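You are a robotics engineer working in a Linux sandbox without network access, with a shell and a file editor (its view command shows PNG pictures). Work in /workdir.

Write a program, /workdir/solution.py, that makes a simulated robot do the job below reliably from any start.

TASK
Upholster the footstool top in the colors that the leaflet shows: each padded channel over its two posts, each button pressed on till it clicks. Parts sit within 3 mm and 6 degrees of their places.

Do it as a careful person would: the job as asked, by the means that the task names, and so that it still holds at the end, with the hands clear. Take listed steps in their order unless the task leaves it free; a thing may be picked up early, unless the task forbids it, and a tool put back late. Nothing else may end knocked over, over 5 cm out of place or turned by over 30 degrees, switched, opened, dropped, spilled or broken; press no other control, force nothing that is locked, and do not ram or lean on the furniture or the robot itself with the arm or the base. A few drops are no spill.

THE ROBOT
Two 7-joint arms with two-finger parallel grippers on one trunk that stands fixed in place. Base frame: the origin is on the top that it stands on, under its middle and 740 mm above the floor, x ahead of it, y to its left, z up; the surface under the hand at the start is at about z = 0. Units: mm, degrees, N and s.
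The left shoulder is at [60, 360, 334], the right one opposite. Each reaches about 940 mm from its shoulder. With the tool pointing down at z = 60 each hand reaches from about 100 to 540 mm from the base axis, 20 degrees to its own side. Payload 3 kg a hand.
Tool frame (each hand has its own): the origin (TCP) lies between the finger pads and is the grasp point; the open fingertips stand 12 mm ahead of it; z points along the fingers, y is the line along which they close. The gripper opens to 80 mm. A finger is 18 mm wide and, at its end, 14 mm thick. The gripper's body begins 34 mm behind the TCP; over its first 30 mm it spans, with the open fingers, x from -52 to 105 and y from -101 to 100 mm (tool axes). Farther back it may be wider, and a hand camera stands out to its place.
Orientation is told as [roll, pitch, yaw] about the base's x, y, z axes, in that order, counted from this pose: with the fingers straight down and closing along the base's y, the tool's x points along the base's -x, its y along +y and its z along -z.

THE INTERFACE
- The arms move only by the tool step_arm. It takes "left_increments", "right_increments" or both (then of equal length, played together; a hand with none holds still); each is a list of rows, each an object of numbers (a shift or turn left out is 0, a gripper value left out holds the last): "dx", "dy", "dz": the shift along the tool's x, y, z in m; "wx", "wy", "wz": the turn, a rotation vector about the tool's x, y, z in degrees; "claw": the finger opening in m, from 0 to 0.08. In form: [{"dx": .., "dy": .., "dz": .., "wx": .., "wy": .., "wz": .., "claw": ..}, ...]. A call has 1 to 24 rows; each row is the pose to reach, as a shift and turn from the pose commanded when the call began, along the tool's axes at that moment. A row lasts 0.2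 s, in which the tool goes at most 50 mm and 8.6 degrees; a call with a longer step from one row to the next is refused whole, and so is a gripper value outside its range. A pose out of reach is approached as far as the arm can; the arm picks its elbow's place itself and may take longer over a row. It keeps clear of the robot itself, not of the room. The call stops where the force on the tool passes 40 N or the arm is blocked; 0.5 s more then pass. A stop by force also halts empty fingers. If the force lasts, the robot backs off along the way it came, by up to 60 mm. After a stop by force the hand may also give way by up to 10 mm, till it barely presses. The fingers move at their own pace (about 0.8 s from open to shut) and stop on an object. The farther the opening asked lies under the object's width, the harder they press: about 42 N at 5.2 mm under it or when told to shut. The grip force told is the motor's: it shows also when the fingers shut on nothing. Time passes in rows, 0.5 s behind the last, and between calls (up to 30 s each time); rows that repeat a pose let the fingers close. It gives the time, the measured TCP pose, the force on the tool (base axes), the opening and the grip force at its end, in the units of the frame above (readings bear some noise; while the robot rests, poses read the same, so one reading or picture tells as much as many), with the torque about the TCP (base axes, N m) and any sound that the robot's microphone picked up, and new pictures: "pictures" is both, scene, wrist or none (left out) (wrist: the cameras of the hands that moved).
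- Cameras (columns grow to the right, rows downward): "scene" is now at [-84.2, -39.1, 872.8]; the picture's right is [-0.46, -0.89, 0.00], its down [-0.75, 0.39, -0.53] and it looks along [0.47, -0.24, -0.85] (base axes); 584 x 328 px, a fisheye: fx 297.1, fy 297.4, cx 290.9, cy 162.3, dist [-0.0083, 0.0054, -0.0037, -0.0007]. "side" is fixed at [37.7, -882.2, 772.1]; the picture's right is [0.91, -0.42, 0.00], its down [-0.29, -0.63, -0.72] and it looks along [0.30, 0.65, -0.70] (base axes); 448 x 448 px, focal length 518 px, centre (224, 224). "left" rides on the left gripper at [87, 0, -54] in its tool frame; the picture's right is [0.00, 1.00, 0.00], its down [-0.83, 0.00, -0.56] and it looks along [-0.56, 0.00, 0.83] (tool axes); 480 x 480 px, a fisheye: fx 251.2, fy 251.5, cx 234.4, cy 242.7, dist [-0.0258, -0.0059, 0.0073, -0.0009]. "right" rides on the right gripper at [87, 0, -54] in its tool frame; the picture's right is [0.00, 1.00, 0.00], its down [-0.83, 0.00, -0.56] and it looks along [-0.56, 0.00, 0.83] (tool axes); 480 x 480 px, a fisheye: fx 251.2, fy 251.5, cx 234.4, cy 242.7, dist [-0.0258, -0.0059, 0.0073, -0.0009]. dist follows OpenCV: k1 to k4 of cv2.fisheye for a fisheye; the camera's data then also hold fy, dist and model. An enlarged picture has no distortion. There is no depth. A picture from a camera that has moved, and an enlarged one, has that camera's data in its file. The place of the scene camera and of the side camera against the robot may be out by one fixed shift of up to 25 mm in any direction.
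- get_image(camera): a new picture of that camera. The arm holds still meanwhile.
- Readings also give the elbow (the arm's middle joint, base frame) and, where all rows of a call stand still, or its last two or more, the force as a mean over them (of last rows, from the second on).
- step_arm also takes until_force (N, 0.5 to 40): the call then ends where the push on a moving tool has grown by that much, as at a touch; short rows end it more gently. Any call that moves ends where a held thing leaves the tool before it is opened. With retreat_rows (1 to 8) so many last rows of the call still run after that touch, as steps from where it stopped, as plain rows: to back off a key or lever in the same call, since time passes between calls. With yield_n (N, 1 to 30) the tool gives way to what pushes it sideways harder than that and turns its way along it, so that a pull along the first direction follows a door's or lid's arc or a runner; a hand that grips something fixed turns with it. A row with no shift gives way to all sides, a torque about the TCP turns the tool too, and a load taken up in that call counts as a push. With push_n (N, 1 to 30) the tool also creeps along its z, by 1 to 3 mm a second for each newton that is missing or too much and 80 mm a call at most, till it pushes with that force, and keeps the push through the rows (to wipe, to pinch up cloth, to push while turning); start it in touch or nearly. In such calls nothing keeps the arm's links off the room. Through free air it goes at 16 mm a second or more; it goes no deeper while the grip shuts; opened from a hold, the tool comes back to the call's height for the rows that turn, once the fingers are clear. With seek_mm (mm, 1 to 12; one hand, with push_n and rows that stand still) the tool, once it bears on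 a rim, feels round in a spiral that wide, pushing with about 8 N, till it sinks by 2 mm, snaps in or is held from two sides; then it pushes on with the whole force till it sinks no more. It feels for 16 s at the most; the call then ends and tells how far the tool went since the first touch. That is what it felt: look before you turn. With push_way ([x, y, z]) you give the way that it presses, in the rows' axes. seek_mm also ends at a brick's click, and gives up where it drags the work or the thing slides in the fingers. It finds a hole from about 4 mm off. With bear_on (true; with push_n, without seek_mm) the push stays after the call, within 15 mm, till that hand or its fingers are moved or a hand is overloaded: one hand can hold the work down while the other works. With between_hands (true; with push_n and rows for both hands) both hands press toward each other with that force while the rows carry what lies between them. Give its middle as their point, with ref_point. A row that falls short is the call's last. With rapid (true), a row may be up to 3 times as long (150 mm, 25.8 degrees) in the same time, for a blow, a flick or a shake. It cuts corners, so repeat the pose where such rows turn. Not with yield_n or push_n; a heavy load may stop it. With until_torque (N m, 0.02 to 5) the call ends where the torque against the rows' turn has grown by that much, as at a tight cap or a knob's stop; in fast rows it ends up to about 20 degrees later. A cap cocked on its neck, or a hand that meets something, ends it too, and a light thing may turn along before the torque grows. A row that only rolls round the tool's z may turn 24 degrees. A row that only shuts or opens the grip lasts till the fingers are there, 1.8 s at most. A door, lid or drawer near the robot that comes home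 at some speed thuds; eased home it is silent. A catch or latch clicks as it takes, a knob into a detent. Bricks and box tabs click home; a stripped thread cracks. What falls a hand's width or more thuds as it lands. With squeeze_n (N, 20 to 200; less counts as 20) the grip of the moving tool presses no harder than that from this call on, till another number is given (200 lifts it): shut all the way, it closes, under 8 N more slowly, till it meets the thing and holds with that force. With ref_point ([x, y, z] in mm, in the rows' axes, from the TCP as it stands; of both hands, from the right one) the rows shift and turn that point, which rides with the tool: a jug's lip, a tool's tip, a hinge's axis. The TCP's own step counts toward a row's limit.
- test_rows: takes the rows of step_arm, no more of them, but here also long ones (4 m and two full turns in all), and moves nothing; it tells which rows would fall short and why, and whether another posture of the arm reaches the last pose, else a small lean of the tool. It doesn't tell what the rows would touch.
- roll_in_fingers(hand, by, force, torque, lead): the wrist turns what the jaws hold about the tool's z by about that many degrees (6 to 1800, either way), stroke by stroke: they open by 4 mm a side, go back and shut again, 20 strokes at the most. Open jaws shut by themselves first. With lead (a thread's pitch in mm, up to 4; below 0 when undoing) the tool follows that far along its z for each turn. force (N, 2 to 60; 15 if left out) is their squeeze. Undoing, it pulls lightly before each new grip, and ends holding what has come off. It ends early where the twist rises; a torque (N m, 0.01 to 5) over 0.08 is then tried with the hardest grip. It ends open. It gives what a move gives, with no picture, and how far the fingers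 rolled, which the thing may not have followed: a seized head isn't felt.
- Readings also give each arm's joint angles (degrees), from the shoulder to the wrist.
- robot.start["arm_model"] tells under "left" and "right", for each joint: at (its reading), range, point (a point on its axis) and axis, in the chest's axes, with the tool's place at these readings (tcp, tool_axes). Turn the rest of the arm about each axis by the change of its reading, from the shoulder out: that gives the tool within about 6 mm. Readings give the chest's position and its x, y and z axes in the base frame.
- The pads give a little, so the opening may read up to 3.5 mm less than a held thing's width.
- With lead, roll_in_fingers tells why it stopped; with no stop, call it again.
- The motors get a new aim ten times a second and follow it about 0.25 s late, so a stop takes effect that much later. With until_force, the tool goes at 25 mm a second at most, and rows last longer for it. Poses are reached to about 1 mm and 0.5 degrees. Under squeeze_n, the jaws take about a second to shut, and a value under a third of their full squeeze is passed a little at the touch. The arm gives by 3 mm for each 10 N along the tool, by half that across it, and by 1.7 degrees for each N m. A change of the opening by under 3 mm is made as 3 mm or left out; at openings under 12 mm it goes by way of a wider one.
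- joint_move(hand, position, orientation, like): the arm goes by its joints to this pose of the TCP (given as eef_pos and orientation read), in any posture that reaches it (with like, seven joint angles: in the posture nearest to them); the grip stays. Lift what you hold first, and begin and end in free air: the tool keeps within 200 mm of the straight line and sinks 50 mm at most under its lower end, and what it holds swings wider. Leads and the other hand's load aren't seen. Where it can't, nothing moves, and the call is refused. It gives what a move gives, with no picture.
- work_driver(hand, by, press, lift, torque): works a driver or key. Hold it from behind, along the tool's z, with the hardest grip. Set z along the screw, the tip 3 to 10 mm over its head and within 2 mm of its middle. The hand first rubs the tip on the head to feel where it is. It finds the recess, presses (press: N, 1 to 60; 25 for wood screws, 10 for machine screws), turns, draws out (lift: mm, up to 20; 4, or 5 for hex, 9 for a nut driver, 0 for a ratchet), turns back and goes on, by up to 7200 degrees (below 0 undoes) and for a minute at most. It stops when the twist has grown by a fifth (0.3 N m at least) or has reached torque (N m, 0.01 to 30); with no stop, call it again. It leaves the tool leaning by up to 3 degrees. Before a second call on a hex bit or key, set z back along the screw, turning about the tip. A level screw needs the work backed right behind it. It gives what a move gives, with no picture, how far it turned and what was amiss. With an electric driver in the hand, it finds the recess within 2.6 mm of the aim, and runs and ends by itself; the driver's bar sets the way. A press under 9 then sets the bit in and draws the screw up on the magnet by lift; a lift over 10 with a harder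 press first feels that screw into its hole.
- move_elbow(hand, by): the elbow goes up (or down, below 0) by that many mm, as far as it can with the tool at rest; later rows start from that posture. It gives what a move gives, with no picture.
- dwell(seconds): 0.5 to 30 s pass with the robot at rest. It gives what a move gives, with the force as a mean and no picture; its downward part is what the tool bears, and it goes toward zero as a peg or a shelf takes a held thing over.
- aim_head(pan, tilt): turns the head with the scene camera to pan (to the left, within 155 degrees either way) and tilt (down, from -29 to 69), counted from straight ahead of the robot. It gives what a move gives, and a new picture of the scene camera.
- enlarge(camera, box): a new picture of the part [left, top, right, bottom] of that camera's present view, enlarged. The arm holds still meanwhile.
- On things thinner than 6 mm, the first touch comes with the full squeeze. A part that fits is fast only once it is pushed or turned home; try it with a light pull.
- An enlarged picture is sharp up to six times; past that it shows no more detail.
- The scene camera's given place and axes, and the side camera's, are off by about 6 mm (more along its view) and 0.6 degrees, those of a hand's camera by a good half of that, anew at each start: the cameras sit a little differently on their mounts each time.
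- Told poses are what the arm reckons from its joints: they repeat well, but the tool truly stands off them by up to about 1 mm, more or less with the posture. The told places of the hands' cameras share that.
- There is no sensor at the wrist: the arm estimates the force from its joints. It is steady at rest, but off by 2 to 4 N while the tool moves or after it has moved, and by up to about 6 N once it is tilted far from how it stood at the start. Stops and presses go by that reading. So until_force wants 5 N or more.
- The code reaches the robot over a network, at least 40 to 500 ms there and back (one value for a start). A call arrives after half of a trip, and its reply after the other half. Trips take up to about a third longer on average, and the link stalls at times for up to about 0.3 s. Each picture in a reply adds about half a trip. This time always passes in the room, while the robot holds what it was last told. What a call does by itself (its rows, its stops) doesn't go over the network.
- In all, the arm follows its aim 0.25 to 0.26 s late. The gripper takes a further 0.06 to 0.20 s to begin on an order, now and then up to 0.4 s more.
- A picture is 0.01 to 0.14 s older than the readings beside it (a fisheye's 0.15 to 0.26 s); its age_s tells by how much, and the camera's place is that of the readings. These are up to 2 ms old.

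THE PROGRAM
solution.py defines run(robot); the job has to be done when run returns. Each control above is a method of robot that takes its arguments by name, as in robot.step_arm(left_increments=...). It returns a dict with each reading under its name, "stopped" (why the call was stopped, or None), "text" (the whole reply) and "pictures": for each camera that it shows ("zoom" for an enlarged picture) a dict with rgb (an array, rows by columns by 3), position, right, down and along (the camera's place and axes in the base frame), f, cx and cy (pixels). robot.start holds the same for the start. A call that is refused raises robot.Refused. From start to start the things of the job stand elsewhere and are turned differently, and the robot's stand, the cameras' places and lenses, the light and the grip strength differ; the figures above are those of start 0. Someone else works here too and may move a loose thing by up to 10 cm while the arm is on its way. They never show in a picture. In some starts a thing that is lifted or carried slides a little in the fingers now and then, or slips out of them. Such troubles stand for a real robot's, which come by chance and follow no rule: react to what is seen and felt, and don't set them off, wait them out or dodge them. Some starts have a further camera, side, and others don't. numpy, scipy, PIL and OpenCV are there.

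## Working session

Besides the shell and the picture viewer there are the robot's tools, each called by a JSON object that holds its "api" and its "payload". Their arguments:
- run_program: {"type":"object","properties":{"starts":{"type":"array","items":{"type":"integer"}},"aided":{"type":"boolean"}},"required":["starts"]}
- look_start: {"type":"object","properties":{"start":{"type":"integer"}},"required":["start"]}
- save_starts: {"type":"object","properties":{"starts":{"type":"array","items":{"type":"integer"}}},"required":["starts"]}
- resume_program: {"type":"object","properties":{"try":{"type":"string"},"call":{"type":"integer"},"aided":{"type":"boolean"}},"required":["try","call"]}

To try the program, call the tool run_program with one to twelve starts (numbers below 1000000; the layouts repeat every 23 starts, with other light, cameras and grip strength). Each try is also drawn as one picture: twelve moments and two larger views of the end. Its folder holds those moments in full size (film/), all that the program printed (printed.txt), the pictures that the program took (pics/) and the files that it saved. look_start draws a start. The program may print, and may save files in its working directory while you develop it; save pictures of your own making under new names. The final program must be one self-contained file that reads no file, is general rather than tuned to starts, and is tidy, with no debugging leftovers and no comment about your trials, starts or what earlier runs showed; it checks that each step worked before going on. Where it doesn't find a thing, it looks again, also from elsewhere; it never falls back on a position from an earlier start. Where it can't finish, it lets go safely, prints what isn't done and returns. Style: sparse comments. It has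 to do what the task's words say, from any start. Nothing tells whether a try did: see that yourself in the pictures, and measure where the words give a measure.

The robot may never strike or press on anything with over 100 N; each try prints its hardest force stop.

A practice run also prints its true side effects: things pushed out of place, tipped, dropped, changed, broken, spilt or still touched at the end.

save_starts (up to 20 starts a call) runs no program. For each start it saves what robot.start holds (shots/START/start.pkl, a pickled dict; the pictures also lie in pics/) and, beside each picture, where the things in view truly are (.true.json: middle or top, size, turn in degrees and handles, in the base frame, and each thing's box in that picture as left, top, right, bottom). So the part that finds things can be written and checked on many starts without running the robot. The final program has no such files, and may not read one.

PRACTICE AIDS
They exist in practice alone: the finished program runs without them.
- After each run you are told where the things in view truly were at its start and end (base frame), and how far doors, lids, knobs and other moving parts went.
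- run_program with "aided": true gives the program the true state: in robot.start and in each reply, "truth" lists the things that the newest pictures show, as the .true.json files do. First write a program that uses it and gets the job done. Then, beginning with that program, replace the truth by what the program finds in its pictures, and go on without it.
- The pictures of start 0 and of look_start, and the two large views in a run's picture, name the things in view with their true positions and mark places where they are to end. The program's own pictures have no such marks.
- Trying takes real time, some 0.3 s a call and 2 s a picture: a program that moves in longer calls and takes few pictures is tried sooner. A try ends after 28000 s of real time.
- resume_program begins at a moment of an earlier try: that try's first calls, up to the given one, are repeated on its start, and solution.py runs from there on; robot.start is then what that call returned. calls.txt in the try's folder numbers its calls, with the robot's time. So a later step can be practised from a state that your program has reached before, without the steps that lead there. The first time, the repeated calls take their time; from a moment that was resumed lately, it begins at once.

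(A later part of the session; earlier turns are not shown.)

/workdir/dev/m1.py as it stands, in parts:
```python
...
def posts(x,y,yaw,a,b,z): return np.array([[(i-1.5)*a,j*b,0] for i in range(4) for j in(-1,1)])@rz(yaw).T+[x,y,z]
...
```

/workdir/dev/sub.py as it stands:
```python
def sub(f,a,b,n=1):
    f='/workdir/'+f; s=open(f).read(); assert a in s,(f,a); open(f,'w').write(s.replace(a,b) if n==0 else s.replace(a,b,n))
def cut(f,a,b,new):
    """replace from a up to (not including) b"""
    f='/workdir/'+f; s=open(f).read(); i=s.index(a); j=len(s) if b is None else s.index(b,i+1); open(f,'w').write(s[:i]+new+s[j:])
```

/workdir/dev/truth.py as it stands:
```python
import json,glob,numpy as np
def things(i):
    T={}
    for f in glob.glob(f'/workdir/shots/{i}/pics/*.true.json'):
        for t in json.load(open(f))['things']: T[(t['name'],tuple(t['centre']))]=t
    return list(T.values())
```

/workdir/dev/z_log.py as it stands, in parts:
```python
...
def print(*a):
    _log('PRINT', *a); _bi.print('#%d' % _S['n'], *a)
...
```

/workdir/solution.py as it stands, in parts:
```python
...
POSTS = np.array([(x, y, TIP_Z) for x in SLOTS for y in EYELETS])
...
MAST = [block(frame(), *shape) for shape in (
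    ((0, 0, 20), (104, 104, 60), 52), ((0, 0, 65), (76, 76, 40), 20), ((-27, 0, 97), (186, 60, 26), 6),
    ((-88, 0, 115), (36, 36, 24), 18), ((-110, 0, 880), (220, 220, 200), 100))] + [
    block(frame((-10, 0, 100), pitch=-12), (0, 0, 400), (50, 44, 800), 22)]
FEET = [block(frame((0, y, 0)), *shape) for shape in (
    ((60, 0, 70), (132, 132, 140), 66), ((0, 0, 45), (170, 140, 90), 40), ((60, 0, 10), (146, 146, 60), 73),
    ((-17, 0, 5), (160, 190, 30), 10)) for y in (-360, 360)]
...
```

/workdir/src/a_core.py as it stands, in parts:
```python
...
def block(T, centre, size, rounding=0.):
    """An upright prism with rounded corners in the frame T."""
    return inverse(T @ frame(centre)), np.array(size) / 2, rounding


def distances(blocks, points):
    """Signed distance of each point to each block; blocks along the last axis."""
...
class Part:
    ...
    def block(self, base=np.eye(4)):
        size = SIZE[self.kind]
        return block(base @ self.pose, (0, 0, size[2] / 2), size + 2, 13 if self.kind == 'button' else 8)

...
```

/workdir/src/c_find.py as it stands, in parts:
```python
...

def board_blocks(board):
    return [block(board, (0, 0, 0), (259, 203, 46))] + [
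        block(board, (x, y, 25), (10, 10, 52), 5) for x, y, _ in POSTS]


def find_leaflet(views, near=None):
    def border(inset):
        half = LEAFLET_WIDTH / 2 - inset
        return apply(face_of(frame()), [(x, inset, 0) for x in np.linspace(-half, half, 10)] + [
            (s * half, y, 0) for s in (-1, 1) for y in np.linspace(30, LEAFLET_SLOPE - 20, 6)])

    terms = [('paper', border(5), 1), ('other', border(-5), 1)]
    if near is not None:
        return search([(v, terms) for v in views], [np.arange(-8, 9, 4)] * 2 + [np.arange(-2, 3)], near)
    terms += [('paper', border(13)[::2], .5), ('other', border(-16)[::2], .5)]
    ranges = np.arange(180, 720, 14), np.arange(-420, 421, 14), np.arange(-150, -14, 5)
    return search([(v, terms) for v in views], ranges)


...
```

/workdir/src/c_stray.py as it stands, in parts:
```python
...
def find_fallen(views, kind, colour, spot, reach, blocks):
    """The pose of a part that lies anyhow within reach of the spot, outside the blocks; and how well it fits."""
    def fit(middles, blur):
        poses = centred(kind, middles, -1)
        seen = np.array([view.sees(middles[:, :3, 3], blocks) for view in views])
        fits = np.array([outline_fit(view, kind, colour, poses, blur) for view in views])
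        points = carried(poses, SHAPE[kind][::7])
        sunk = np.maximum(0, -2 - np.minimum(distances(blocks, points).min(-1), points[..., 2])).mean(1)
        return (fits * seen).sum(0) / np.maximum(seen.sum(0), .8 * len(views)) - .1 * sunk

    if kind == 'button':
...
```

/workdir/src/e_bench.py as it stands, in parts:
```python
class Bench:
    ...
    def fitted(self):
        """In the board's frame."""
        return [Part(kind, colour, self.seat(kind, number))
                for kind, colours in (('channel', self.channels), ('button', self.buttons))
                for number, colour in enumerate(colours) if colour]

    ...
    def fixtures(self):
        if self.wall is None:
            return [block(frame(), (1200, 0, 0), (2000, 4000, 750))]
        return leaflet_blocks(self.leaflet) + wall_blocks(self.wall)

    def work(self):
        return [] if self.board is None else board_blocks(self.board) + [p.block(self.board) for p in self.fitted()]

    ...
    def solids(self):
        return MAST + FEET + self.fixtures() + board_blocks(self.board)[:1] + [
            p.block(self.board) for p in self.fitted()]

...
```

```bash
cd /workdir && cat dev/z_log.py dev/ld.py dev/drops.py dev/w9.py dev/x_drop.py dev/resume.py dev/sub.py dev/u1.py
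```

```text
# ---- development log ----
import pickle as _pk, time as _tm, traceback as _tb, builtins as _bi
_L, _T, _S = [], [], {'stack': [], 'rig': None, 'n': 0, 'job': None}
def _f(x):
    if isinstance(x, np.ndarray) and x.shape == (4, 4): return '(%.1f %.1f %.1f y%.1f t%.1f)' % (*x[:3, 3], yaw_of(x), math.degrees(math.acos(min(1, abs(x[2, 2])))))
    if isinstance(x, np.ndarray): return str(np.round(x, 1).tolist())
    if isinstance(x, Arm): return x.name
    if isinstance(x, Part): return str(x) + _f(x.pose) + '%.2f' % x.score
    if isinstance(x, Way): return 'way%.1f' % x.cost + _f(x.goal) + _f(x.gate[:3, 3] - x.near[:3, 3]) + _f(np.degrees(x.q).round())
    if isinstance(x, Grip): return 'grip%d/%d/%d' % (x.lean, x.shift, x.side)
    if isinstance(x, View): return 'v%d' % getattr(x, 'n', -1)
    if isinstance(x, (tuple, list)): return '[' + ' '.join(_f(y) for y in x[:8]) + ']'
    if isinstance(x, dict): return str(list(x))
    if isinstance(x, (float, np.floating)): return '%.2f' % x
    return str(x)
def _log(*a): _T.append('%4d %6.1f %s%s' % (_S['n'], _S['rig'].state['time'] if _S['rig'] else 0, ' ' * len(_S['stack']), ' '.join(map(str, a))))
def print(*a):
    _log('PRINT', *a); _bi.print('#%d' % _S['n'], *a)
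def _wrap(cls, name, after=None, quiet=False):
    g = getattr(cls, name)
    def w(self, *a, **k):
        if not quiet: _log(name, *map(_f, a))
        _S['stack'].append(name)
        try: r = g(self, *a, **k)
        finally: _S['stack'].pop()
        if after: _log(name, '->', after(self, a, r))
        return r
    setattr(cls, name, w)
for _n in ('pick', 'set_down', 'thread', 'scout', 'lay_channel', 'fit_button', 'enter', 'withdraw', 'refind_board', 'inspect', 'flip', 'nudge', 'survey'):
    if hasattr(Job, _n): _wrap(Job, _n)
_wrap(Job, 'calibrate', lambda s, a, r: _f(a[0].correction) + _f(s.bench.board), True)
_wrap(Job, 'get_bearings', lambda s, a, r: _f([s.bench.leaflet, s.bench.wall, s.bench.board]) + str(s.design) + ' '.join(map(_f, s.bench.parts)), True)
_wrap(Job, 'sight', lambda s, a, r: _f(a[1]), True)
_wrap(Job, 'check_load', lambda s, a, r: _f(a[0].held), True)
_wrap(Bench, 'track', lambda s, a, r: _f(r) + _f(s.board), True)
_wrap(Job, 'press', lambda s, a, r: _f(a[2]) + ' ' + _f(r), True)
_wrap(Job, 'lower', lambda s, a, r: _f(s.rig.pose(a[0]) @ a[0].held.pose), True)
_wrap(Job, 'release', lambda s, a, r: _f(r), True)
_call, _view = Rig.call, Rig.view
def _c(self, control, **k):
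    _S['rig'] = self; _S['n'] += 1
    try: r = _call(self, control, **k)
    except Slipped as e:
        _log('   SLIP', control, str(self.state.get('stopped'))[:90], self.state.get('heard'), _f(e.spot), k.get('position') and _f(np.array(k['position']))); raise
    except self.robot.Refused as e:
        _S['n'] -= 1; h = k.get('hand')
        _log('   REFUSED', control, str(e)[:80], h and np.round(self.state[h + '_joint angles']).tolist(), h and np.round(k['like']).tolist()); raise
    if control == 'joint_move' and np.abs(np.array(r[k['hand'] + '_joint angles']) - k['like']).max() > 6: _log('   POSTURE', np.round(r[k['hand'] + '_joint angles']).tolist(), np.round(k['like']).tolist())
    if r.get('stopped') or r.get('heard'):
        h = k.get('hand') or ('left' if 'left_increments' in k else 'right')
        _log('   !', control, str(r.get('stopped'))[:70], r.get('heard'), np.round(r[h + '_eef_pos'], 1).tolist(), np.round(r[h + '_contact_force']).tolist())
    return r
def _v(self, arm):
    v = _view(self, arm); v.n = len(_L); b = _S['job'].bench
    _L.append(dict(arm=arm.name, tag='/'.join(_S['stack']), v={k: x for k, x in v.__dict__.items() if k not in ('arm', 'maps')}, correction=arm.correction.copy(), mat=arm.mat, held=arm.held and (arm.held.kind, arm.held.colour, arm.held.pose.copy()),
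                   board=b.board, leaflet=b.leaflet, wall=b.wall, channels=list(b.channels), buttons=list(b.buttons), parts=[(p.kind, p.colour, p.pose.copy(), p.score) for p in b.parts], truth=self.state.get('truth'), call=_S['n']))
    _log('view', v.n, _f(v.tool))
    return v
_reach = Rig.reaches
def _r(self, arm, *g):
    _S['n'] += 1
    return _reach(self, arm, *g)
Rig.call, Rig.view, Rig.reaches = _c, _v, _r
_recover, _SN = Job.recover, {}
def _rc(self):
    rig = self.rig; state, robot = rig.state, rig.robot
    rig.state, rig.robot = {k: v for k, v in state.items() if k not in ('pictures', 'truth')}, None
    pics = [a.picture for a in self.arms]
    for a in self.arms: a.picture = dict(a.picture, rgb=None)
    _SN[_S['n']] = _pk.dumps(_plain(self))
    rig.state, rig.robot = state, robot
    for a, p in zip(self.arms, pics): a.picture = p
    return _recover(self)
def _plain(x, seen=None):
    seen = {} if seen is None else seen
    if id(x) in seen: return seen[id(x)]
    if isinstance(x, (Job, Rig, Bench, Arm, Part)):
        d = seen[id(x)] = {'__c': type(x).__name__}
        d.update({k: _plain(v, seen) for k, v in x.__dict__.items() if k not in ('costs', 'before')}); return d
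    if isinstance(x, (list, tuple)): return type(x)(_plain(v, seen) for v in x)
    return None if isinstance(x, View) else x
def _thaw(x, seen=None):
    seen = {} if seen is None else seen
    if id(x) in seen: return seen[id(x)]
    if isinstance(x, dict) and '__c' in x:
        o = seen[id(x)] = object.__new__(globals()[x['__c']])
        o.__dict__.update({k: _thaw(v, seen) for k, v in x.items() if k != '__c'}); return o
    return type(x)(_thaw(v, seen) for v in x) if isinstance(x, (list, tuple)) else x
Job.recover = _rc
_init, _run = Job.__init__, run
def _i(self, robot):
    if '_SNAP' in globals():
        import base64, zlib
        self.__dict__.update(_thaw(_pk.loads(zlib.decompress(base64.b64decode(_SNAP)))).__dict__)
        self.rig.robot = robot; self.rig.state.update(robot.start); _S['n'] = _CALL
        for a in self.arms: a.picture['rgb'] = np.zeros((480, 480, 3), np.uint8)
        if self.design: Job.get_bearings = lambda s: None
        globals().get('_patch', lambda j: 0)(self)
    else: _init(self, robot)
    _S['job'] = self
Job.__init__ = _i
def run(robot):
    t = _tm.process_time()
    try: _run(robot)
    except Exception: print(_tb.format_exc()[-900:])
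    _bi.print('views', len(_L), 'cpu', round(_tm.process_time() - t), 'MB', __import__('resource').getrusage(0).ru_maxrss // 1000)
    open('trace.txt', 'w').write('\n'.join(_T))
    for l in _L: l['v']['rgb'] = cv2.imencode('.png', l['v']['rgb'])[1]
    _pk.dump(_L, open('log.pkl', 'wb')); _pk.dump(_SN, open('snaps.pkl', 'wb'))
import sys,pickle,glob,time; sys.path.insert(0,'/workdir/dev')
for f in sorted(glob.glob('/workdir/src/[a-y]_*.py')): exec(compile(open(f).read(),f,'exec'))
from truth import things
from types import SimpleNamespace as NS
def mkview(d,arm):
    v=View.__new__(View); v.__dict__.update({k:x for k,x in d.items() if k not in('pose','clear','logs','chroma','tones')}); v.arm=arm; return v
View.load=[]

def load(run):
    L=pickle.load(open(glob.glob(f'/workdir/runs/{run}*/log.pkl')[0],'rb'))
    A={h:NS(correction=frame(),mat=None,name=h) for h in('left','right')}
    for l in L: l['v']=mkview(l['v'],A[l['arm']])
    return L
def line(im,v,P,col=(0,0,255),k=1,n=12):
    P=np.asarray(P,float); P=np.vstack([np.linspace(a,b,n) for a,b in zip(P,P[1:])])
    cv2.polylines(im,[np.round(((v.project(P)+.5)*k-.5)*16).astype(np.int32)],False,col,1,cv2.LINE_AA,4)
def sheet(ims,n,f='/workdir/v/a.png'):
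    h,w=ims[0].shape[:2]; ims=[cv2.resize(i,(w,h)) if i.shape[:2]!=(h,w) else i for i in ims]; ims=[i if i.ndim==3 else np.dstack([i]*3) for i in ims]; ims+=[np.zeros_like(ims[0])]*(-len(ims)%n)
    cv2.imwrite(f,np.vstack([np.hstack(ims[i:i+n]) for i in range(0,len(ims),n)]))
def bgr(v): return v.rgb[...,::-1].copy()
def truth_of(i):
    T=things(i%23); g=lambda n:[t for t in T if t['name']==n]
    L=g('leaflet')[0]; B=g('footstool board')[0]; C=g('wiring chart')[0]
    leaf=frame([*L['centre'][:2],0],L['yaw'])@frame((0,-96,0)); board=frame([*B['centre'][:2],0],B['yaw'])
    wall=frame([*C['centre'][:2],0],C['yaw']-180)@frame((0,-123,0))
    parts=[Part('channel' if 'chan' in t['name'] else 'button','x',frame([*t['centre'][:2],0],t['yaw'])) for t in g('padded channel')+g('covered button')]
    return leaf,board,wall,parts
RUNS=[('011_start14',14)]+[('013_start%d'%i,i) for i in(26,28,32,33,36,42)]
def load2(run):
    L=pickle.load(open(sorted(glob.glob(f'/workdir/runs/{run}*/log.pkl'))[0],'rb'))
    A={h:NS(correction=frame(),mat=None,name=h) for h in('left','right')}
    for l in L:
        l['v']['rgb']=cv2.imdecode(l['v']['rgb'],1)
        l['v']=mkview(l['v'],A[l['arm']])
        if 'load' not in l['v'].__dict__: l['v'].load=[Part(*l['held']).block(l['v'].tool)] if l['held'] else []
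    return L
def setup(l):
    v=l['v']; v.arm.correction=l['correction'].copy(); v.arm.mat=l['mat']; return v
def F(x): return '(%.1f %.1f %.1f y%.1f t%.1f)' % (*x[:3, 3], yaw_of(x), math.degrees(math.acos(min(1, abs(x[2, 2])))))
def bench_of(l):
    b=Bench(); b.board,b.leaflet,b.wall,b.channels,b.buttons=l['board'],l['leaflet'],l['wall'],list(l['channels']),list(l['buttons'])
    b.parts=[Part(*p) for p in l['parts']]; return b
def label(im,s): cv2.putText(im,str(s),(4,16),0,.55,(0,255,255),1,cv2.LINE_AA); return im
def good(run,s):
    L=load2(run); C=pickle.load(open('/workdir/v/corr.pkl','rb'))
    for l in L: l['correction']=C[s,l['arm']][0]
    return L
import re,ast
def drops(pat='021_'):
    out=[]
    for f in sorted(glob.glob(f'/workdir/runs/{pat}*/printed.txt')):
        run=f.split('/')[-2]; L=None
        for l in open(f):
            m=re.match(r'#\d+ DROP (\w+) (\w+) (\w+) \((.*?)\) (\[.*?\]) (.*)',l)
            if m and ast.literal_eval(m[5]):
                L=L or load2(run); c,yaw,tilt=ast.literal_eval(m[6]); ids=ast.literal_eval(m[5])
                out.append(NS(run=run[9:],kind=m[2],colour=m[3],at=np.array(m[4].split()[:3],float),ids=ids,L=[L[i] for i in ids],centre=np.array(c),yaw=yaw,tilt=tilt))
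    return out
def crop(v,c,half,n=200):
    z=(c-v.eye)/np.linalg.norm(c-v.eye); x=np.cross(v.pose[:3,1],z); x/=np.linalg.norm(x); y=np.cross(z,x)
    g=grid(*[np.linspace(-half,half,n)]*2); P=c+g[...,:1]*x+g[...,1:2]*y
    return cv2.remap(v.rgb,v.project(P).astype(np.float32),None,cv2.INTER_CUBIC)[...,::-1].copy(), (lambda p:(lambda r:(np.stack([r@x,r@y],-1)/(r@z)[...,None]*np.linalg.norm(c-v.eye)+half)/2/half*(n-1))(p-v.eye))
exec(open('/workdir/dev/ld.py').read()); exec(open('/workdir/dev/drops.py').read())
D=[d for d in drops() if d.kind==sys.argv[1]]
if sys.argv[1]=='channel':
    L=load2('020_start101'); D.append(NS(run='101',kind='channel',colour='cream',at=np.array([350,-110,90]),L=[L[i] for i in(39,42,52)],centre=np.array([373,-98,59]),yaw=-102,tilt=41))
    L=load2('020_start100'); D.append(NS(run='100',kind='channel',colour='teal',at=np.array([330,-110,90]),L=[L[i] for i in(22,23)],centre=np.array([361,-93,22]),yaw=52,tilt=15))
ims=[]
for n,d in enumerate(D):
    if len(sys.argv)>2 and str(n) not in sys.argv[2:]: continue
    V=[setup(l) for l in d.L]; b=bench_of(d.L[0]); blocks=b.solids()
    for t in d.L[-1]['truth']:
        if ('button' in t['name'] or 'chan' in t['name']) and np.linalg.norm(t['centre']-d.centre)>5 and (d.kind=='button' and ('button' in t['name'] or t['tilt']<8)):
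            blocks.append(block(frame(t['centre'],t['yaw']),(0,0,0),t['size'],8))
    t=time.time(); P,s=find_fallen(V,d.kind,d.colour,d.at,140,blocks); t=time.time()-t
    if P is None: print(n,'none'); continue
    c=centred(d.kind,P)[:3,3]
    print(n,d.run,d.colour,len(V),'score %.2f'%s,'err',(c-d.centre).round(1),'tilt %d/%d'%(np.degrees(np.arccos(P[2,2])),d.tilt),'z',d.centre[2],'%.1fs'%t)
    for v in (V*3)[:3]:
        im,f=crop(v,c,24 if d.kind=='button' else 100,130 if d.kind=='button' else 250)
        px=silhouettes(v,d.kind,P[None],40)[0][0]
        for p in f(v.eye+v.rays(px)): cv2.circle(im,tuple(np.round(p).astype(int)),1,(0,0,255),-1)
        ims.append(label(im,n))
sheet(ims,12 if sys.argv[1]=='button' else 6,'/workdir/v/%s.png'%sys.argv[1][0])


def _work(self):
    self.get_bearings()
    rig, bench = self.rig, self.bench
    r = np.random.default_rng(int(abs(bench.board[0, 3]) * 1000))
    laid = int(r.integers(0, 4))
    for slot in range(laid): self.persist(self.lay_channel, slot)
    def drop(kind, colour, mode):
        part, plan = next(((p, plan) for p in self.locate(kind, colour) if (plan := self.plan(p, bench.seat(kind, 2)))), (None, None))
        if not plan: return
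        arm, grip, way, _ = plan
        self.pick(arm, part, grip, way)
        for _ in range(30):
            if mode == 'board':
                spot = apply(bench.board, (r.uniform(-135, 135), r.uniform(-70, 70) * (1 if kind == 'channel' else 1.5), 92 if kind == 'channel' else 105))
                poses = [frame(spot, yaw_of(bench.board) + r.uniform(-35, 35) + t) @ inverse(arm.held.pose) for t in (0, 180)]
            else:
                spot = bench.free_spots(kind, rig.pose(arm)[:3, 3])[r.integers(20)][:3, 3]
                poses = [frame(spot + (0, 0, 150), t, *((0, r.uniform(80, 95)) if kind == 'button' else (0, 0))) @ frame(pitch=r.uniform(70, 100) * (kind == 'channel')) @ inverse(arm.held.pose) for t in range(0, 360, 45)]
                if kind == 'button': poses = [tool(spot + (0, 0, 125), t, r.uniform(80, 95)) for t in range(0, 360, 45)]
            if self.visit(arm, poses): break
        at = rig.pose(arm) @ arm.held.pose
        arm.held = None
        rig.jaws(arm, 80)
        rig.move(arm, shifted(rig.pose(arm), (0, 0, 70)), step=25)
        views = self.survey(at[:3, 3])
        ts = [t for t in rig.state['truth'] if kind in t['name']]
        old = [t for t in self.before if kind in t['name']]
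        ts = [t for t in ts if all(np.linalg.norm(np.subtract(t['centre'], o['centre'])) > 8 for o in old)]
        t = min(ts, key=lambda t: np.linalg.norm(np.subtract(t['centre'], at[:3, 3]))) if ts else None
        print('DROP', mode, kind, colour, _f(at), [v.n for v in views], t and (t['centre'], t['yaw'], t['tilt']))
        if t:
            self.before.append(t)
            self.extra.append(block(frame((*t['centre'][:2], 0), t['yaw']), (0, 0, 0), (*(SIZE[kind][:2] + 10), 2 * t['foot_top_z'][1])))
    self.extra = []
    fixtures = bench.fixtures
    Bench.fixtures = lambda b, f=Bench.fixtures: f(b) + self.extra
    self.before = [t for l in _L for t in l['truth'] or []]
    for k, slot in enumerate(range(laid, 4)):
        self.before += [t for l in _L for t in l['truth'] or []]
        self.persist(drop, 'channel', self.design[0][slot], 'board' if k == 0 or k == 2 else 'tilt')
    for k in range(7):
        self.before += [t for l in _L for t in l['truth'] or []]
        self.persist(drop, 'button', self.design[1][(k * 3) % 8], 'tilt' if k % 3 == 0 else 'board')
Job.work = _work
Job.withdraw = lambda s: None
"""resume.py RUN CALL [extra.py]: builds solution.py to go on from the snapshot at that call"""
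import sys,pickle,glob,zlib,base64,subprocess
S=pickle.load(open(glob.glob(f'/workdir/runs/{sys.argv[1]}*/snaps.pkl')[0],'rb')); n=int(sys.argv[2])
if n not in S: print(sorted(S)); sys.exit()
open('/workdir/v/snap.py','w').write('\n_CALL = %d\n_SNAP = %r\n'%(n,base64.b64encode(zlib.compress(S[n])).decode())+(open(sys.argv[3]).read() if len(sys.argv)>3 else ''))
subprocess.run(['/workdir/build.sh','v/snap.py'])
def sub(f,a,b,n=1):
    f='/workdir/'+f; s=open(f).read(); assert a in s,(f,a); open(f,'w').write(s.replace(a,b) if n==0 else s.replace(a,b,n))
def cut(f,a,b,new):
    """replace from a up to (not including) b"""
    f='/workdir/'+f; s=open(f).read(); i=s.index(a); j=len(s) if b is None else s.index(b,i+1); open(f,'w').write(s[:i]+new+s[j:])
exec(open('/workdir/dev/ld.py').read())
ims=[];C={}
for a in sys.argv[2:]:
    if '_' in a: run=a; L=C[run]=C.get(run) or load2(run)
    else: ims.append(label(bgr(L[int(a)]['v']),run[9:]+':'+a))
sheet(ims,int(sys.argv[1]))
```

View /workdir/v/b.png

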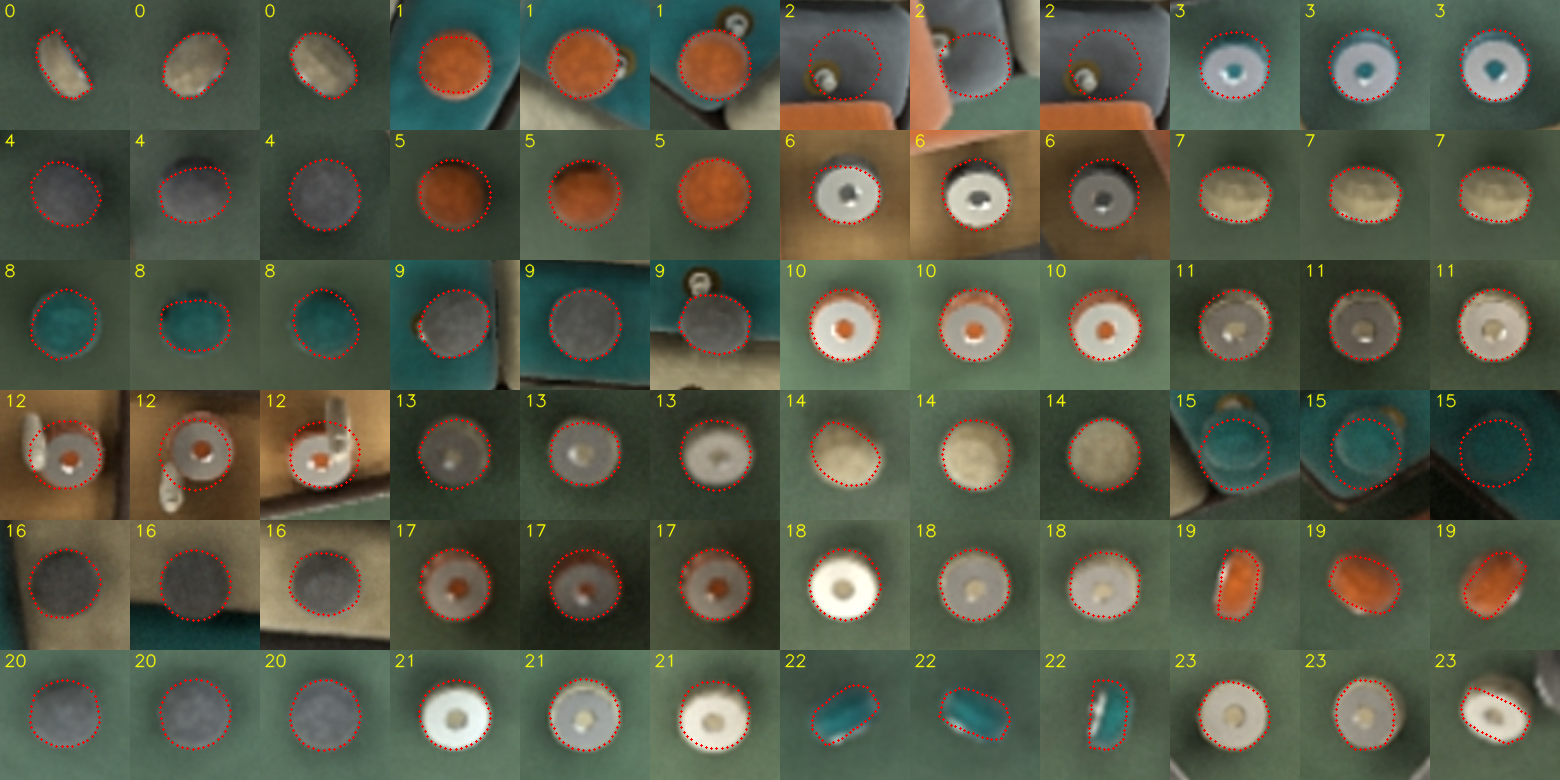

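View /workdir/v/c.png

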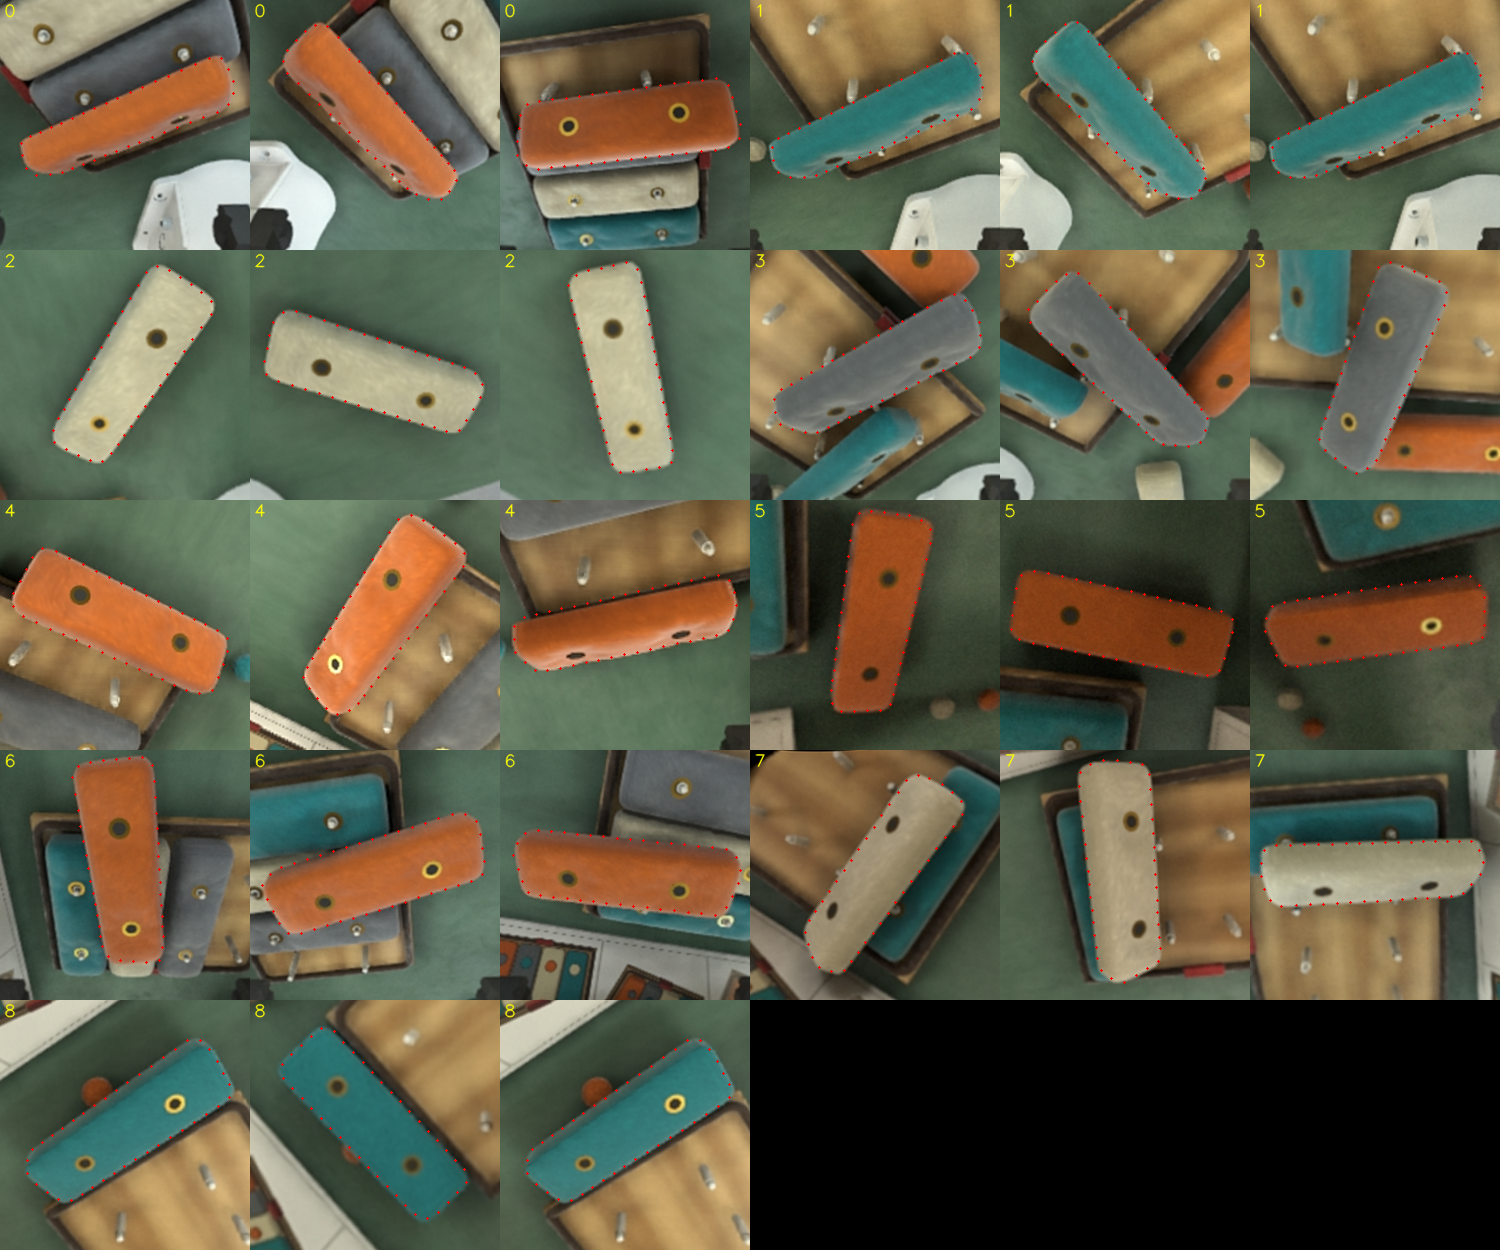

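```bash
cd /workdir && export OMP_NUM_THREADS=1 OPENBLAS_NUM_THREADS=1; grep -h SLIP runs/*/trace.txt | cut -c1-220; python3 - <<'E'
exec(open('/workdir/dev/ld.py').read())
from collections import Counter
for i in (0,1,5,13): print(i,Counter(t['name'] for t in things(i)))
E
grep -h DROP runs/021*/printed.txt | cut -c1-150
```

```text
  97  161.4       SLIP step_arm stopped in row 13 (right hand): the held thing left the tool; the commanded pose is now th None [306.0, -60.8, 28.3] None
 512  978.6    SLIP joint_move stopped (right hand): the held thing left the tool; the commanded pose is now the measured thud [145.2, 151.2, 85.4] [298.9, -39.3, 121.7]
  85  159.8      SLIP step_arm stopped in row 5 (right hand): the held thing left the tool; the commanded pose is now the None [123.5, 110.4, 54.6] None
 377  716.8    SLIP joint_move stopped (right hand): the held thing left the tool; the commanded pose is now the measured thud [468.7, -99.1, 125.8] [570.0, -270.0, 125.0]
0 Counter({'covered button': 8, 'padded channel': 4, 'footstool board': 1, 'leaflet': 1, 'wiring chart': 1})
1 Counter({'covered button': 8, 'padded channel': 4, 'footstool board': 1, 'leaflet': 1, 'wiring chart': 1})
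5 Counter({'covered button': 8, 'padded channel': 4, 'footstool board': 1, 'leaflet': 1, 'wiring chart': 1})
13 Counter({'covered button': 8, 'padded channel': 4, 'footstool board': 1, 'leaflet': 1, 'wiring chart': 1})
#183 DROP board channel orange (182.8 -171.5 92.1 y42.0 t0.1) [42, 43, 44] ([166.0, -187.0, 58.0], -132.0, 41)
#217 DROP tilt button cream (162.6 30.2 127.3 y89.3 t79.1) [48, 49, 50] ([168.0, 30.0, 13.0], 90.0, 90)
#245 DROP board button orange (238.0 -60.2 105.4 y-112.0 t0.1) [54, 55, 56] ([237.0, -60.0, 55.0], -131.0, 8)
#279 DROP board button grey (155.0 -166.0 105.2 y-151.7 t0.2) [60, 61] ([157.0, -164.0, 87.0], -46.0, 16)
#303 DROP tilt button cream (137.7 222.3 126.0 y45.3 t71.3) [] ([151.0, 208.0, 7.0], 176.0, 180)
#331 DROP board button teal (350.8 -168.3 105.1 y-123.6 t0.3) [68, 69, 70] ([373.0, -189.0, 7.0], -158.0, 180)
#358 DROP board button grey (226.2 -54.7 105.2 y62.8 t0.1) [74, 75, 76] ([166.0, -15.0, 7.0], 131.0, 0)
#383 DROP tilt button orange (260.5 -400.3 125.9 y117.2 t89.7) [] ([266.0, -395.0, 13.0], 135.0, 90)
#82 DROP board channel teal (176.5 -174.2 92.2 y41.4 t0.3) [19, 20] ([172.0, -181.0, 51.0], -133.0, 39)
#118 DROP tilt channel cream (300.3 -449.6 150.1 y0.2 t81.1) [24, 25, 26] ([290.0, -450.0, 16.0], 180.0, 0)
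#151 DROP board channel grey (281.3 -217.1 91.9 y-145.7 t0.2) [30, 31, 32] ([280.0, -215.0, 52.0], -151.0, 34)
#472 DROP board channel orange (376.1 -180.9 91.9 y-27.9 t0.2) [95, 96, 97] ([407.0, -200.0, 28.0], -46.0, 34)
#492 DROP tilt button cream (194.8 -239.7 122.2 y-91.1 t81.2) [] ([240.0, -216.0, 13.0], -97.0, 90)
#550 DROP board button orange (218.2 -36.6 105.6 y111.4 t0.3) [107, 108, 109] ([178.0, 42.0, 7.0], -37.0, 0)
#578 DROP board button grey (403.2 -163.1 105.1 y-53.5 t0.2) [113, 114, 115] ([384.0, -145.0, 21.0], 6.0, 180)
#603 DROP tilt button cream (209.8 224.8 123.0 y175.4 t86.9) [119] ([210.0, 216.0, 13.0], 0.0, 90)
#630 DROP board button teal (273.2 38.1 105.1 y-70.5 t0.1) [123, 124, 125] ([222.0, 87.0, 7.0], -123.0, 0)
#656 DROP board button grey (245.2 -51.1 105.1 y117.2 t0.1) [129, 130, 131] ([247.0, -54.0, 54.0], 69.0, 27)
#684 DROP tilt button orange (-170.3 -130.5 123.7 y31.8 t88.8) [135, 136, 137] ([-189.0, -111.0, 7.0], -162.0, 180)
#143 DROP board channel orange (293.5 1.8 91.8 y-50.6 t0.1) [37, 38, 39] ([247.0, 63.0, 16.0], 130.0, 180)
#174 DROP tilt button cream (109.9 -79.1 133.3 y44.7 t66.0) [43, 44, 45] ([123.0, -95.0, 7.0], 97.0, 180)
#205 DROP board button orange (331.3 -198.7 105.5 y133.1 t0.3) [49, 50, 51] ([354.0, -223.0, 21.0], -83.0, 180)
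#239 DROP board button grey (180.4 -108.3 105.3 y-67.5 t0.1) [55, 56, 57] ([133.0, -157.0, 7.0], -55.0, 0)
#267 DROP tilt button cream (499.6 -229.5 124.0 y-130.0 t88.8) [61, 62, 63] ([544.0, -276.0, 7.0], -3.0, 0)
#291 DROP board button teal (297.0 -23.3 105.3 y-79.3 t0.2) [67, 68, 69] ([299.0, -23.0, 56.0], -23.0, 12)
#316 DROP board button grey (302.4 -84.5 105.1 y134.6 t0.1) [73, 74, 75] ([302.0, -85.0, 53.0], 89.0, 0)
#350 DROP tilt button orange (270.0 284.9 122.7 y177.8 t83.5) [79, 80] ([246.0, 257.0, 7.0], 85.0, 180)
#156 DROP board channel orange (402.4 -112.7 92.2 y56.4 t0.1) [41, 42, 43] ([405.0, -115.0, 63.0], 56.0, 6)
#190 DROP tilt button cream (164.7 30.0 122.8 y-89.7 t81.4) [47, 48, 49] ([193.0, 35.0, 7.0], -93.0, 180)
#218 DROP board button orange (194.4 -149.0 105.2 y-104.6 t0.1) [53, 54, 55] ([164.0, -184.0, 13.0], 140.0, 90)
#252 DROP board button grey (319.2 -257.5 105.2 y70.7 t0.2) [59, 60, 61] ([347.0, -303.0, 7.0], -8.0, 0)
#294 DROP tilt button cream (-133.1 119.4 131.0 y-89.6 t64.7) [65, 66, 67] ([-149.0, 120.0, 7.0], -15.0, 180)
#330 DROP board button teal (285.0 -237.5 105.3 y74.0 t0.3) [71, 72, 73] ([258.0, -269.0, 13.0], -38.0, 101)
#355 DROP board button grey (273.6 -43.2 105.3 y-105.8 t0.1) [77, 78, 79] ([212.0, 5.0, 13.0], -153.0, 90)
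```

```bash
cd /workdir && grep -h "PRINT" runs/019*/trace.txt runs/020*/trace.txt runs/021*/trace.txt | grep -v DROP | sed 's/.*PRINT//' | sed -E 's/(teal|cream|grey|orange) //' | sort | uniq -c | sort -rn; grep -h "MB" runs/02*/printed.txt; ls runs/020_start100; tail -5 runs/020_start93/* 2>/dev/null | head -30
```

```text
     13  no hand gets at the channel
     12  the channel is not where it was
     10  no hand gets at the button
      9  the hand does not get down to the button
      9  no channel is in sight
      7  the posts are not where they were
      7  the button does not go on
      6  the channel slipped out of the fingers
      5  there is nowhere to look from
      5  the button is not where it was
      4  the right arm was stopped: stopped (right hand): the force on the tool passed its limit at 40 N (the readings are from after the stop); the commanded pose is now the measured one
      4  the button slipped out of the fingers
      4  Not done: channel 1, channel 2, channel 3, channel 4, button 1, button 2, button 3, button 4, button 5, button 6, button 7, button 8
      3  the button does not click
      3  Not done: channel 4, button 1, button 2, button 3, button 4, button 5, button 6, button 7, button 8
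      2  the left arm finds no clear route
      2  the channel does not go on
      2  no button is in sight
      2  The footstool top is upholstered.
      1  there is no room to lay the channel down
      1  the right arm finds no clear route
      1  the left arm would fall short
      1  the channel cannot be brought to its place in this grip
      1  Traceback (most recent call last):
      1  Not done: channel 2, channel 4, button 1, button 2, button 3, button 4, button 5, button 6, button 7, button 8
      1  Not done: channel 2, channel 3, button 1, button 2, button 3, button 4, button 5, button 6, button 7, button 8
      1  Not done: channel 1, channel 4, button 1, button 2, button 4, button 7, button 8
views 80 cpu 78 MB 435
views 36 cpu 36 MB 438
views 138 cpu 100 MB 432
views 81 cpu 62 MB 435
views 140 cpu 161 MB 434
calls.txt
film
film.png
log.pkl
pics
printed.txt
snaps.pkl
solution.py
trace.txt
```

```bash
cd /workdir && export OMP_NUM_THREADS=1 OPENBLAS_NUM_THREADS=1; cp -r src src_bak1; python3 - <<'E'
exec(open('/workdir/dev/sub.py').read())
cut('src/c_find.py','def board_blocks(board):','def find_leaflet','''def board_blocks(board):
    """Its floor, its rim and its posts."""
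    shapes = [((0, 0, 0), (259, 203, 29))] + [((x, y, 25), (10, 10, 52), 5) for x, y, _ in POSTS]
    for side in (-1, 1):
        shapes += [((122 * side, 0, 0), (15, 203, 46)), ((0, 94 * side, 0), (259, 15, 46))]
    return [block(board, *shape) for shape in shapes]


''')
sub('src/e_bench.py','''board_blocks(self.board)[:1] + [
            p.block(self.board) for p in self.fitted()]''','''[block(self.board, (0, 0, 0), (259, 203, 46))] + [
            p.block(self.board) for p in self.fitted()]''')
sub('src/c_stray.py','''        sunk = np.maximum(0, -2 - np.minimum(distances(blocks, points).min(-1), points[..., 2])).mean(1)
        return (fits * seen).sum(0) / np.maximum(seen.sum(0), .8 * len(views)) - .1 * sunk
''','''        gaps = np.minimum(distances(blocks, points).min(-1), points[..., 2])
        sunk, afloat = np.maximum(0, -2 - gaps).mean(1), np.maximum(0, gaps.min(1) - 2.5)
        tipping = np.abs(np.degrees(np.arccos(poses[:, 2, 2:3].clip(-1, 1))) - (0, 90, 101, 180)).min(1)
        odd = .1 * sunk + .015 * afloat + (kind == 'button') * .06 * tipping / (tipping + 15)
        return (fits * seen).sum(0) / np.maximum(seen.sum(0), .8 * len(views)) - odd
''')
sub('dev/w9.py',"blocks=b.solids()","blocks=MAST+FEET+b.fixtures()+b.work()")
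sub('dev/w9.py',"    for v in (V*3)[:3]:","    print('      next best %.2f'%find_fallen(V,d.kind,d.colour,d.at,140,blocks+[Part(d.kind,'',P).block()])[1])\n    for v in (V*3)[:3]:")
E
python3 dev/w9.py button | paste - -; python3 dev/w9.py channel | paste - -
```

```text
0 102 cream 3 score 0.54 err [-1.5 -0.1  2.1] tilt 85/90 z 13.0 1.0s	      next best 0.38
1 102 orange 3 score 0.58 err [0.5 0.1 0.1] tilt 0/8 z 55.0 1.0s	      next best 0.36
2 102 grey 2 score 0.41 err [ 85.7 -37.8 -28.4] tilt 90/16 z 87.0 0.8s	      next best 0.39
3 102 teal 3 score 0.55 err [0.7 0.1 2. ] tilt 179/180 z 7.0 1.0s	      next best 0.37
4 102 grey 3 score 0.48 err [-0.6  0.2 -0.1] tilt 0/0 z 7.0 1.0s	      next best 0.37
5 104 orange 3 score 0.55 err [-0.4  0.3 -1. ] tilt 0/0 z 7.0 1.0s	      next best 0.43
6 104 grey 3 score 0.57 err [-0.9  1.6  3.2] tilt 39/180 z 21.0 1.0s	      next best 0.43
7 104 cream 1 score 0.62 err [ 0.1  4.6 -2. ] tilt 89/90 z 13.0 0.4s	      next best 0.53
8 104 teal 3 score 0.47 err [ 0.1  0.2 -0.2] tilt 0/0 z 7.0 1.1s	      next best 0.33
9 104 grey 3 score 0.58 err [-0.2  1.   0.5] tilt 25/27 z 54.0 1.1s	      next best 0.50
10 104 orange 3 score 0.60 err [-0.7  0.5  1.8] tilt 179/180 z 7.0 1.0s	      next best 0.29
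11 108 cream 3 score 0.66 err [ 0.4 -0.1  2.4] tilt 179/180 z 7.0 1.0s	      next best 0.41
12 108 orange 3 score 0.51 err [0.6 0.7 2.5] tilt 179/180 z 21.0 1.0s	      next best 0.25
13 108 grey 3 score 0.47 err [ 1.4 -1.6  0.1] tilt 0/0 z 7.0 1.0s	      next best 0.48
14 108 cream 3 score 0.59 err [ 0.5  0.4 -0. ] tilt 0/0 z 7.0 1.0s	      next best 0.42
15 108 teal 3 score 0.40 err [-1.   2.1  1.7] tilt 18/12 z 56.0 1.0s	      next best 0.31
16 108 grey 3 score 0.49 err [ 0.7 -0.7 -0.1] tilt 179/0 z 53.0 1.0s	      next best 0.35
17 108 orange 2 score 0.55 err [-1.5 -0.7 -0.1] tilt 179/180 z 7.0 0.6s	      next best 0.37
18 109 cream 3 score 0.59 err [-0.5  0.9  2.4] tilt 179/180 z 7.0 1.0s	      next best 0.41
19 109 orange 3 score 0.50 err [-1.9 -1.8  1.7] tilt 100/90 z 13.0 1.0s	      next best 0.26
20 109 grey 3 score 0.48 err [ 0.3 -0.6 -0.6] tilt 179/0 z 7.0 1.0s	      next best 0.28
21 109 cream 3 score 0.60 err [-0.1  0.   2.4] tilt 179/180 z 7.0 0.9s	      next best 0.28
22 109 teal 3 score 0.44 err [-1.8 -1.5  0.8] tilt 101/101 z 13.0 1.0s	      next best 0.28
23 109 grey 3 score 0.55 err [-20.   31.1   1. ] tilt 38/90 z 13.0 1.0s	      next best 0.48
0 102 orange 3 score 0.54 err [1.1 0.7 1. ] tilt 46/41 z 58.0 1.3s	      next best 0.12
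1 103 teal 2 score 0.47 err [ 3.6  3.  -6.7] tilt 115/39 z 51.0 1.0s	      next best 0.34
2 103 cream 3 score 0.66 err [ 0.1  0.1 -2.3] tilt 1/0 z 16.0 1.2s	      next best 0.30
3 103 grey 3 score 0.59 err [ 2.6  0.5 -4.4] tilt 148/34 z 52.0 1.2s	      next best 0.27
4 104 orange 3 score 0.53 err [-1.8  2.7 -3.1] tilt 151/34 z 28.0 1.2s	      next best 0.26
5 108 orange 3 score 0.58 err [0.2 1.2 3.1] tilt 178/180 z 16.0 1.3s	      next best 0.27
6 109 orange 3 score 0.54 err [ 0.6  1.  -2.8] tilt 15/6 z 63.0 1.3s	      next best 0.05
7 101 cream 3 score 0.65 err [-0.1  0.8 -2.2] tilt 46/41 z 59 1.4s	      next best 0.21
8 100 teal 2 score 0.56 err [-1.3 -1.2  5.3] tilt 23/15 z 22 0.9s	      next best 0.35
```

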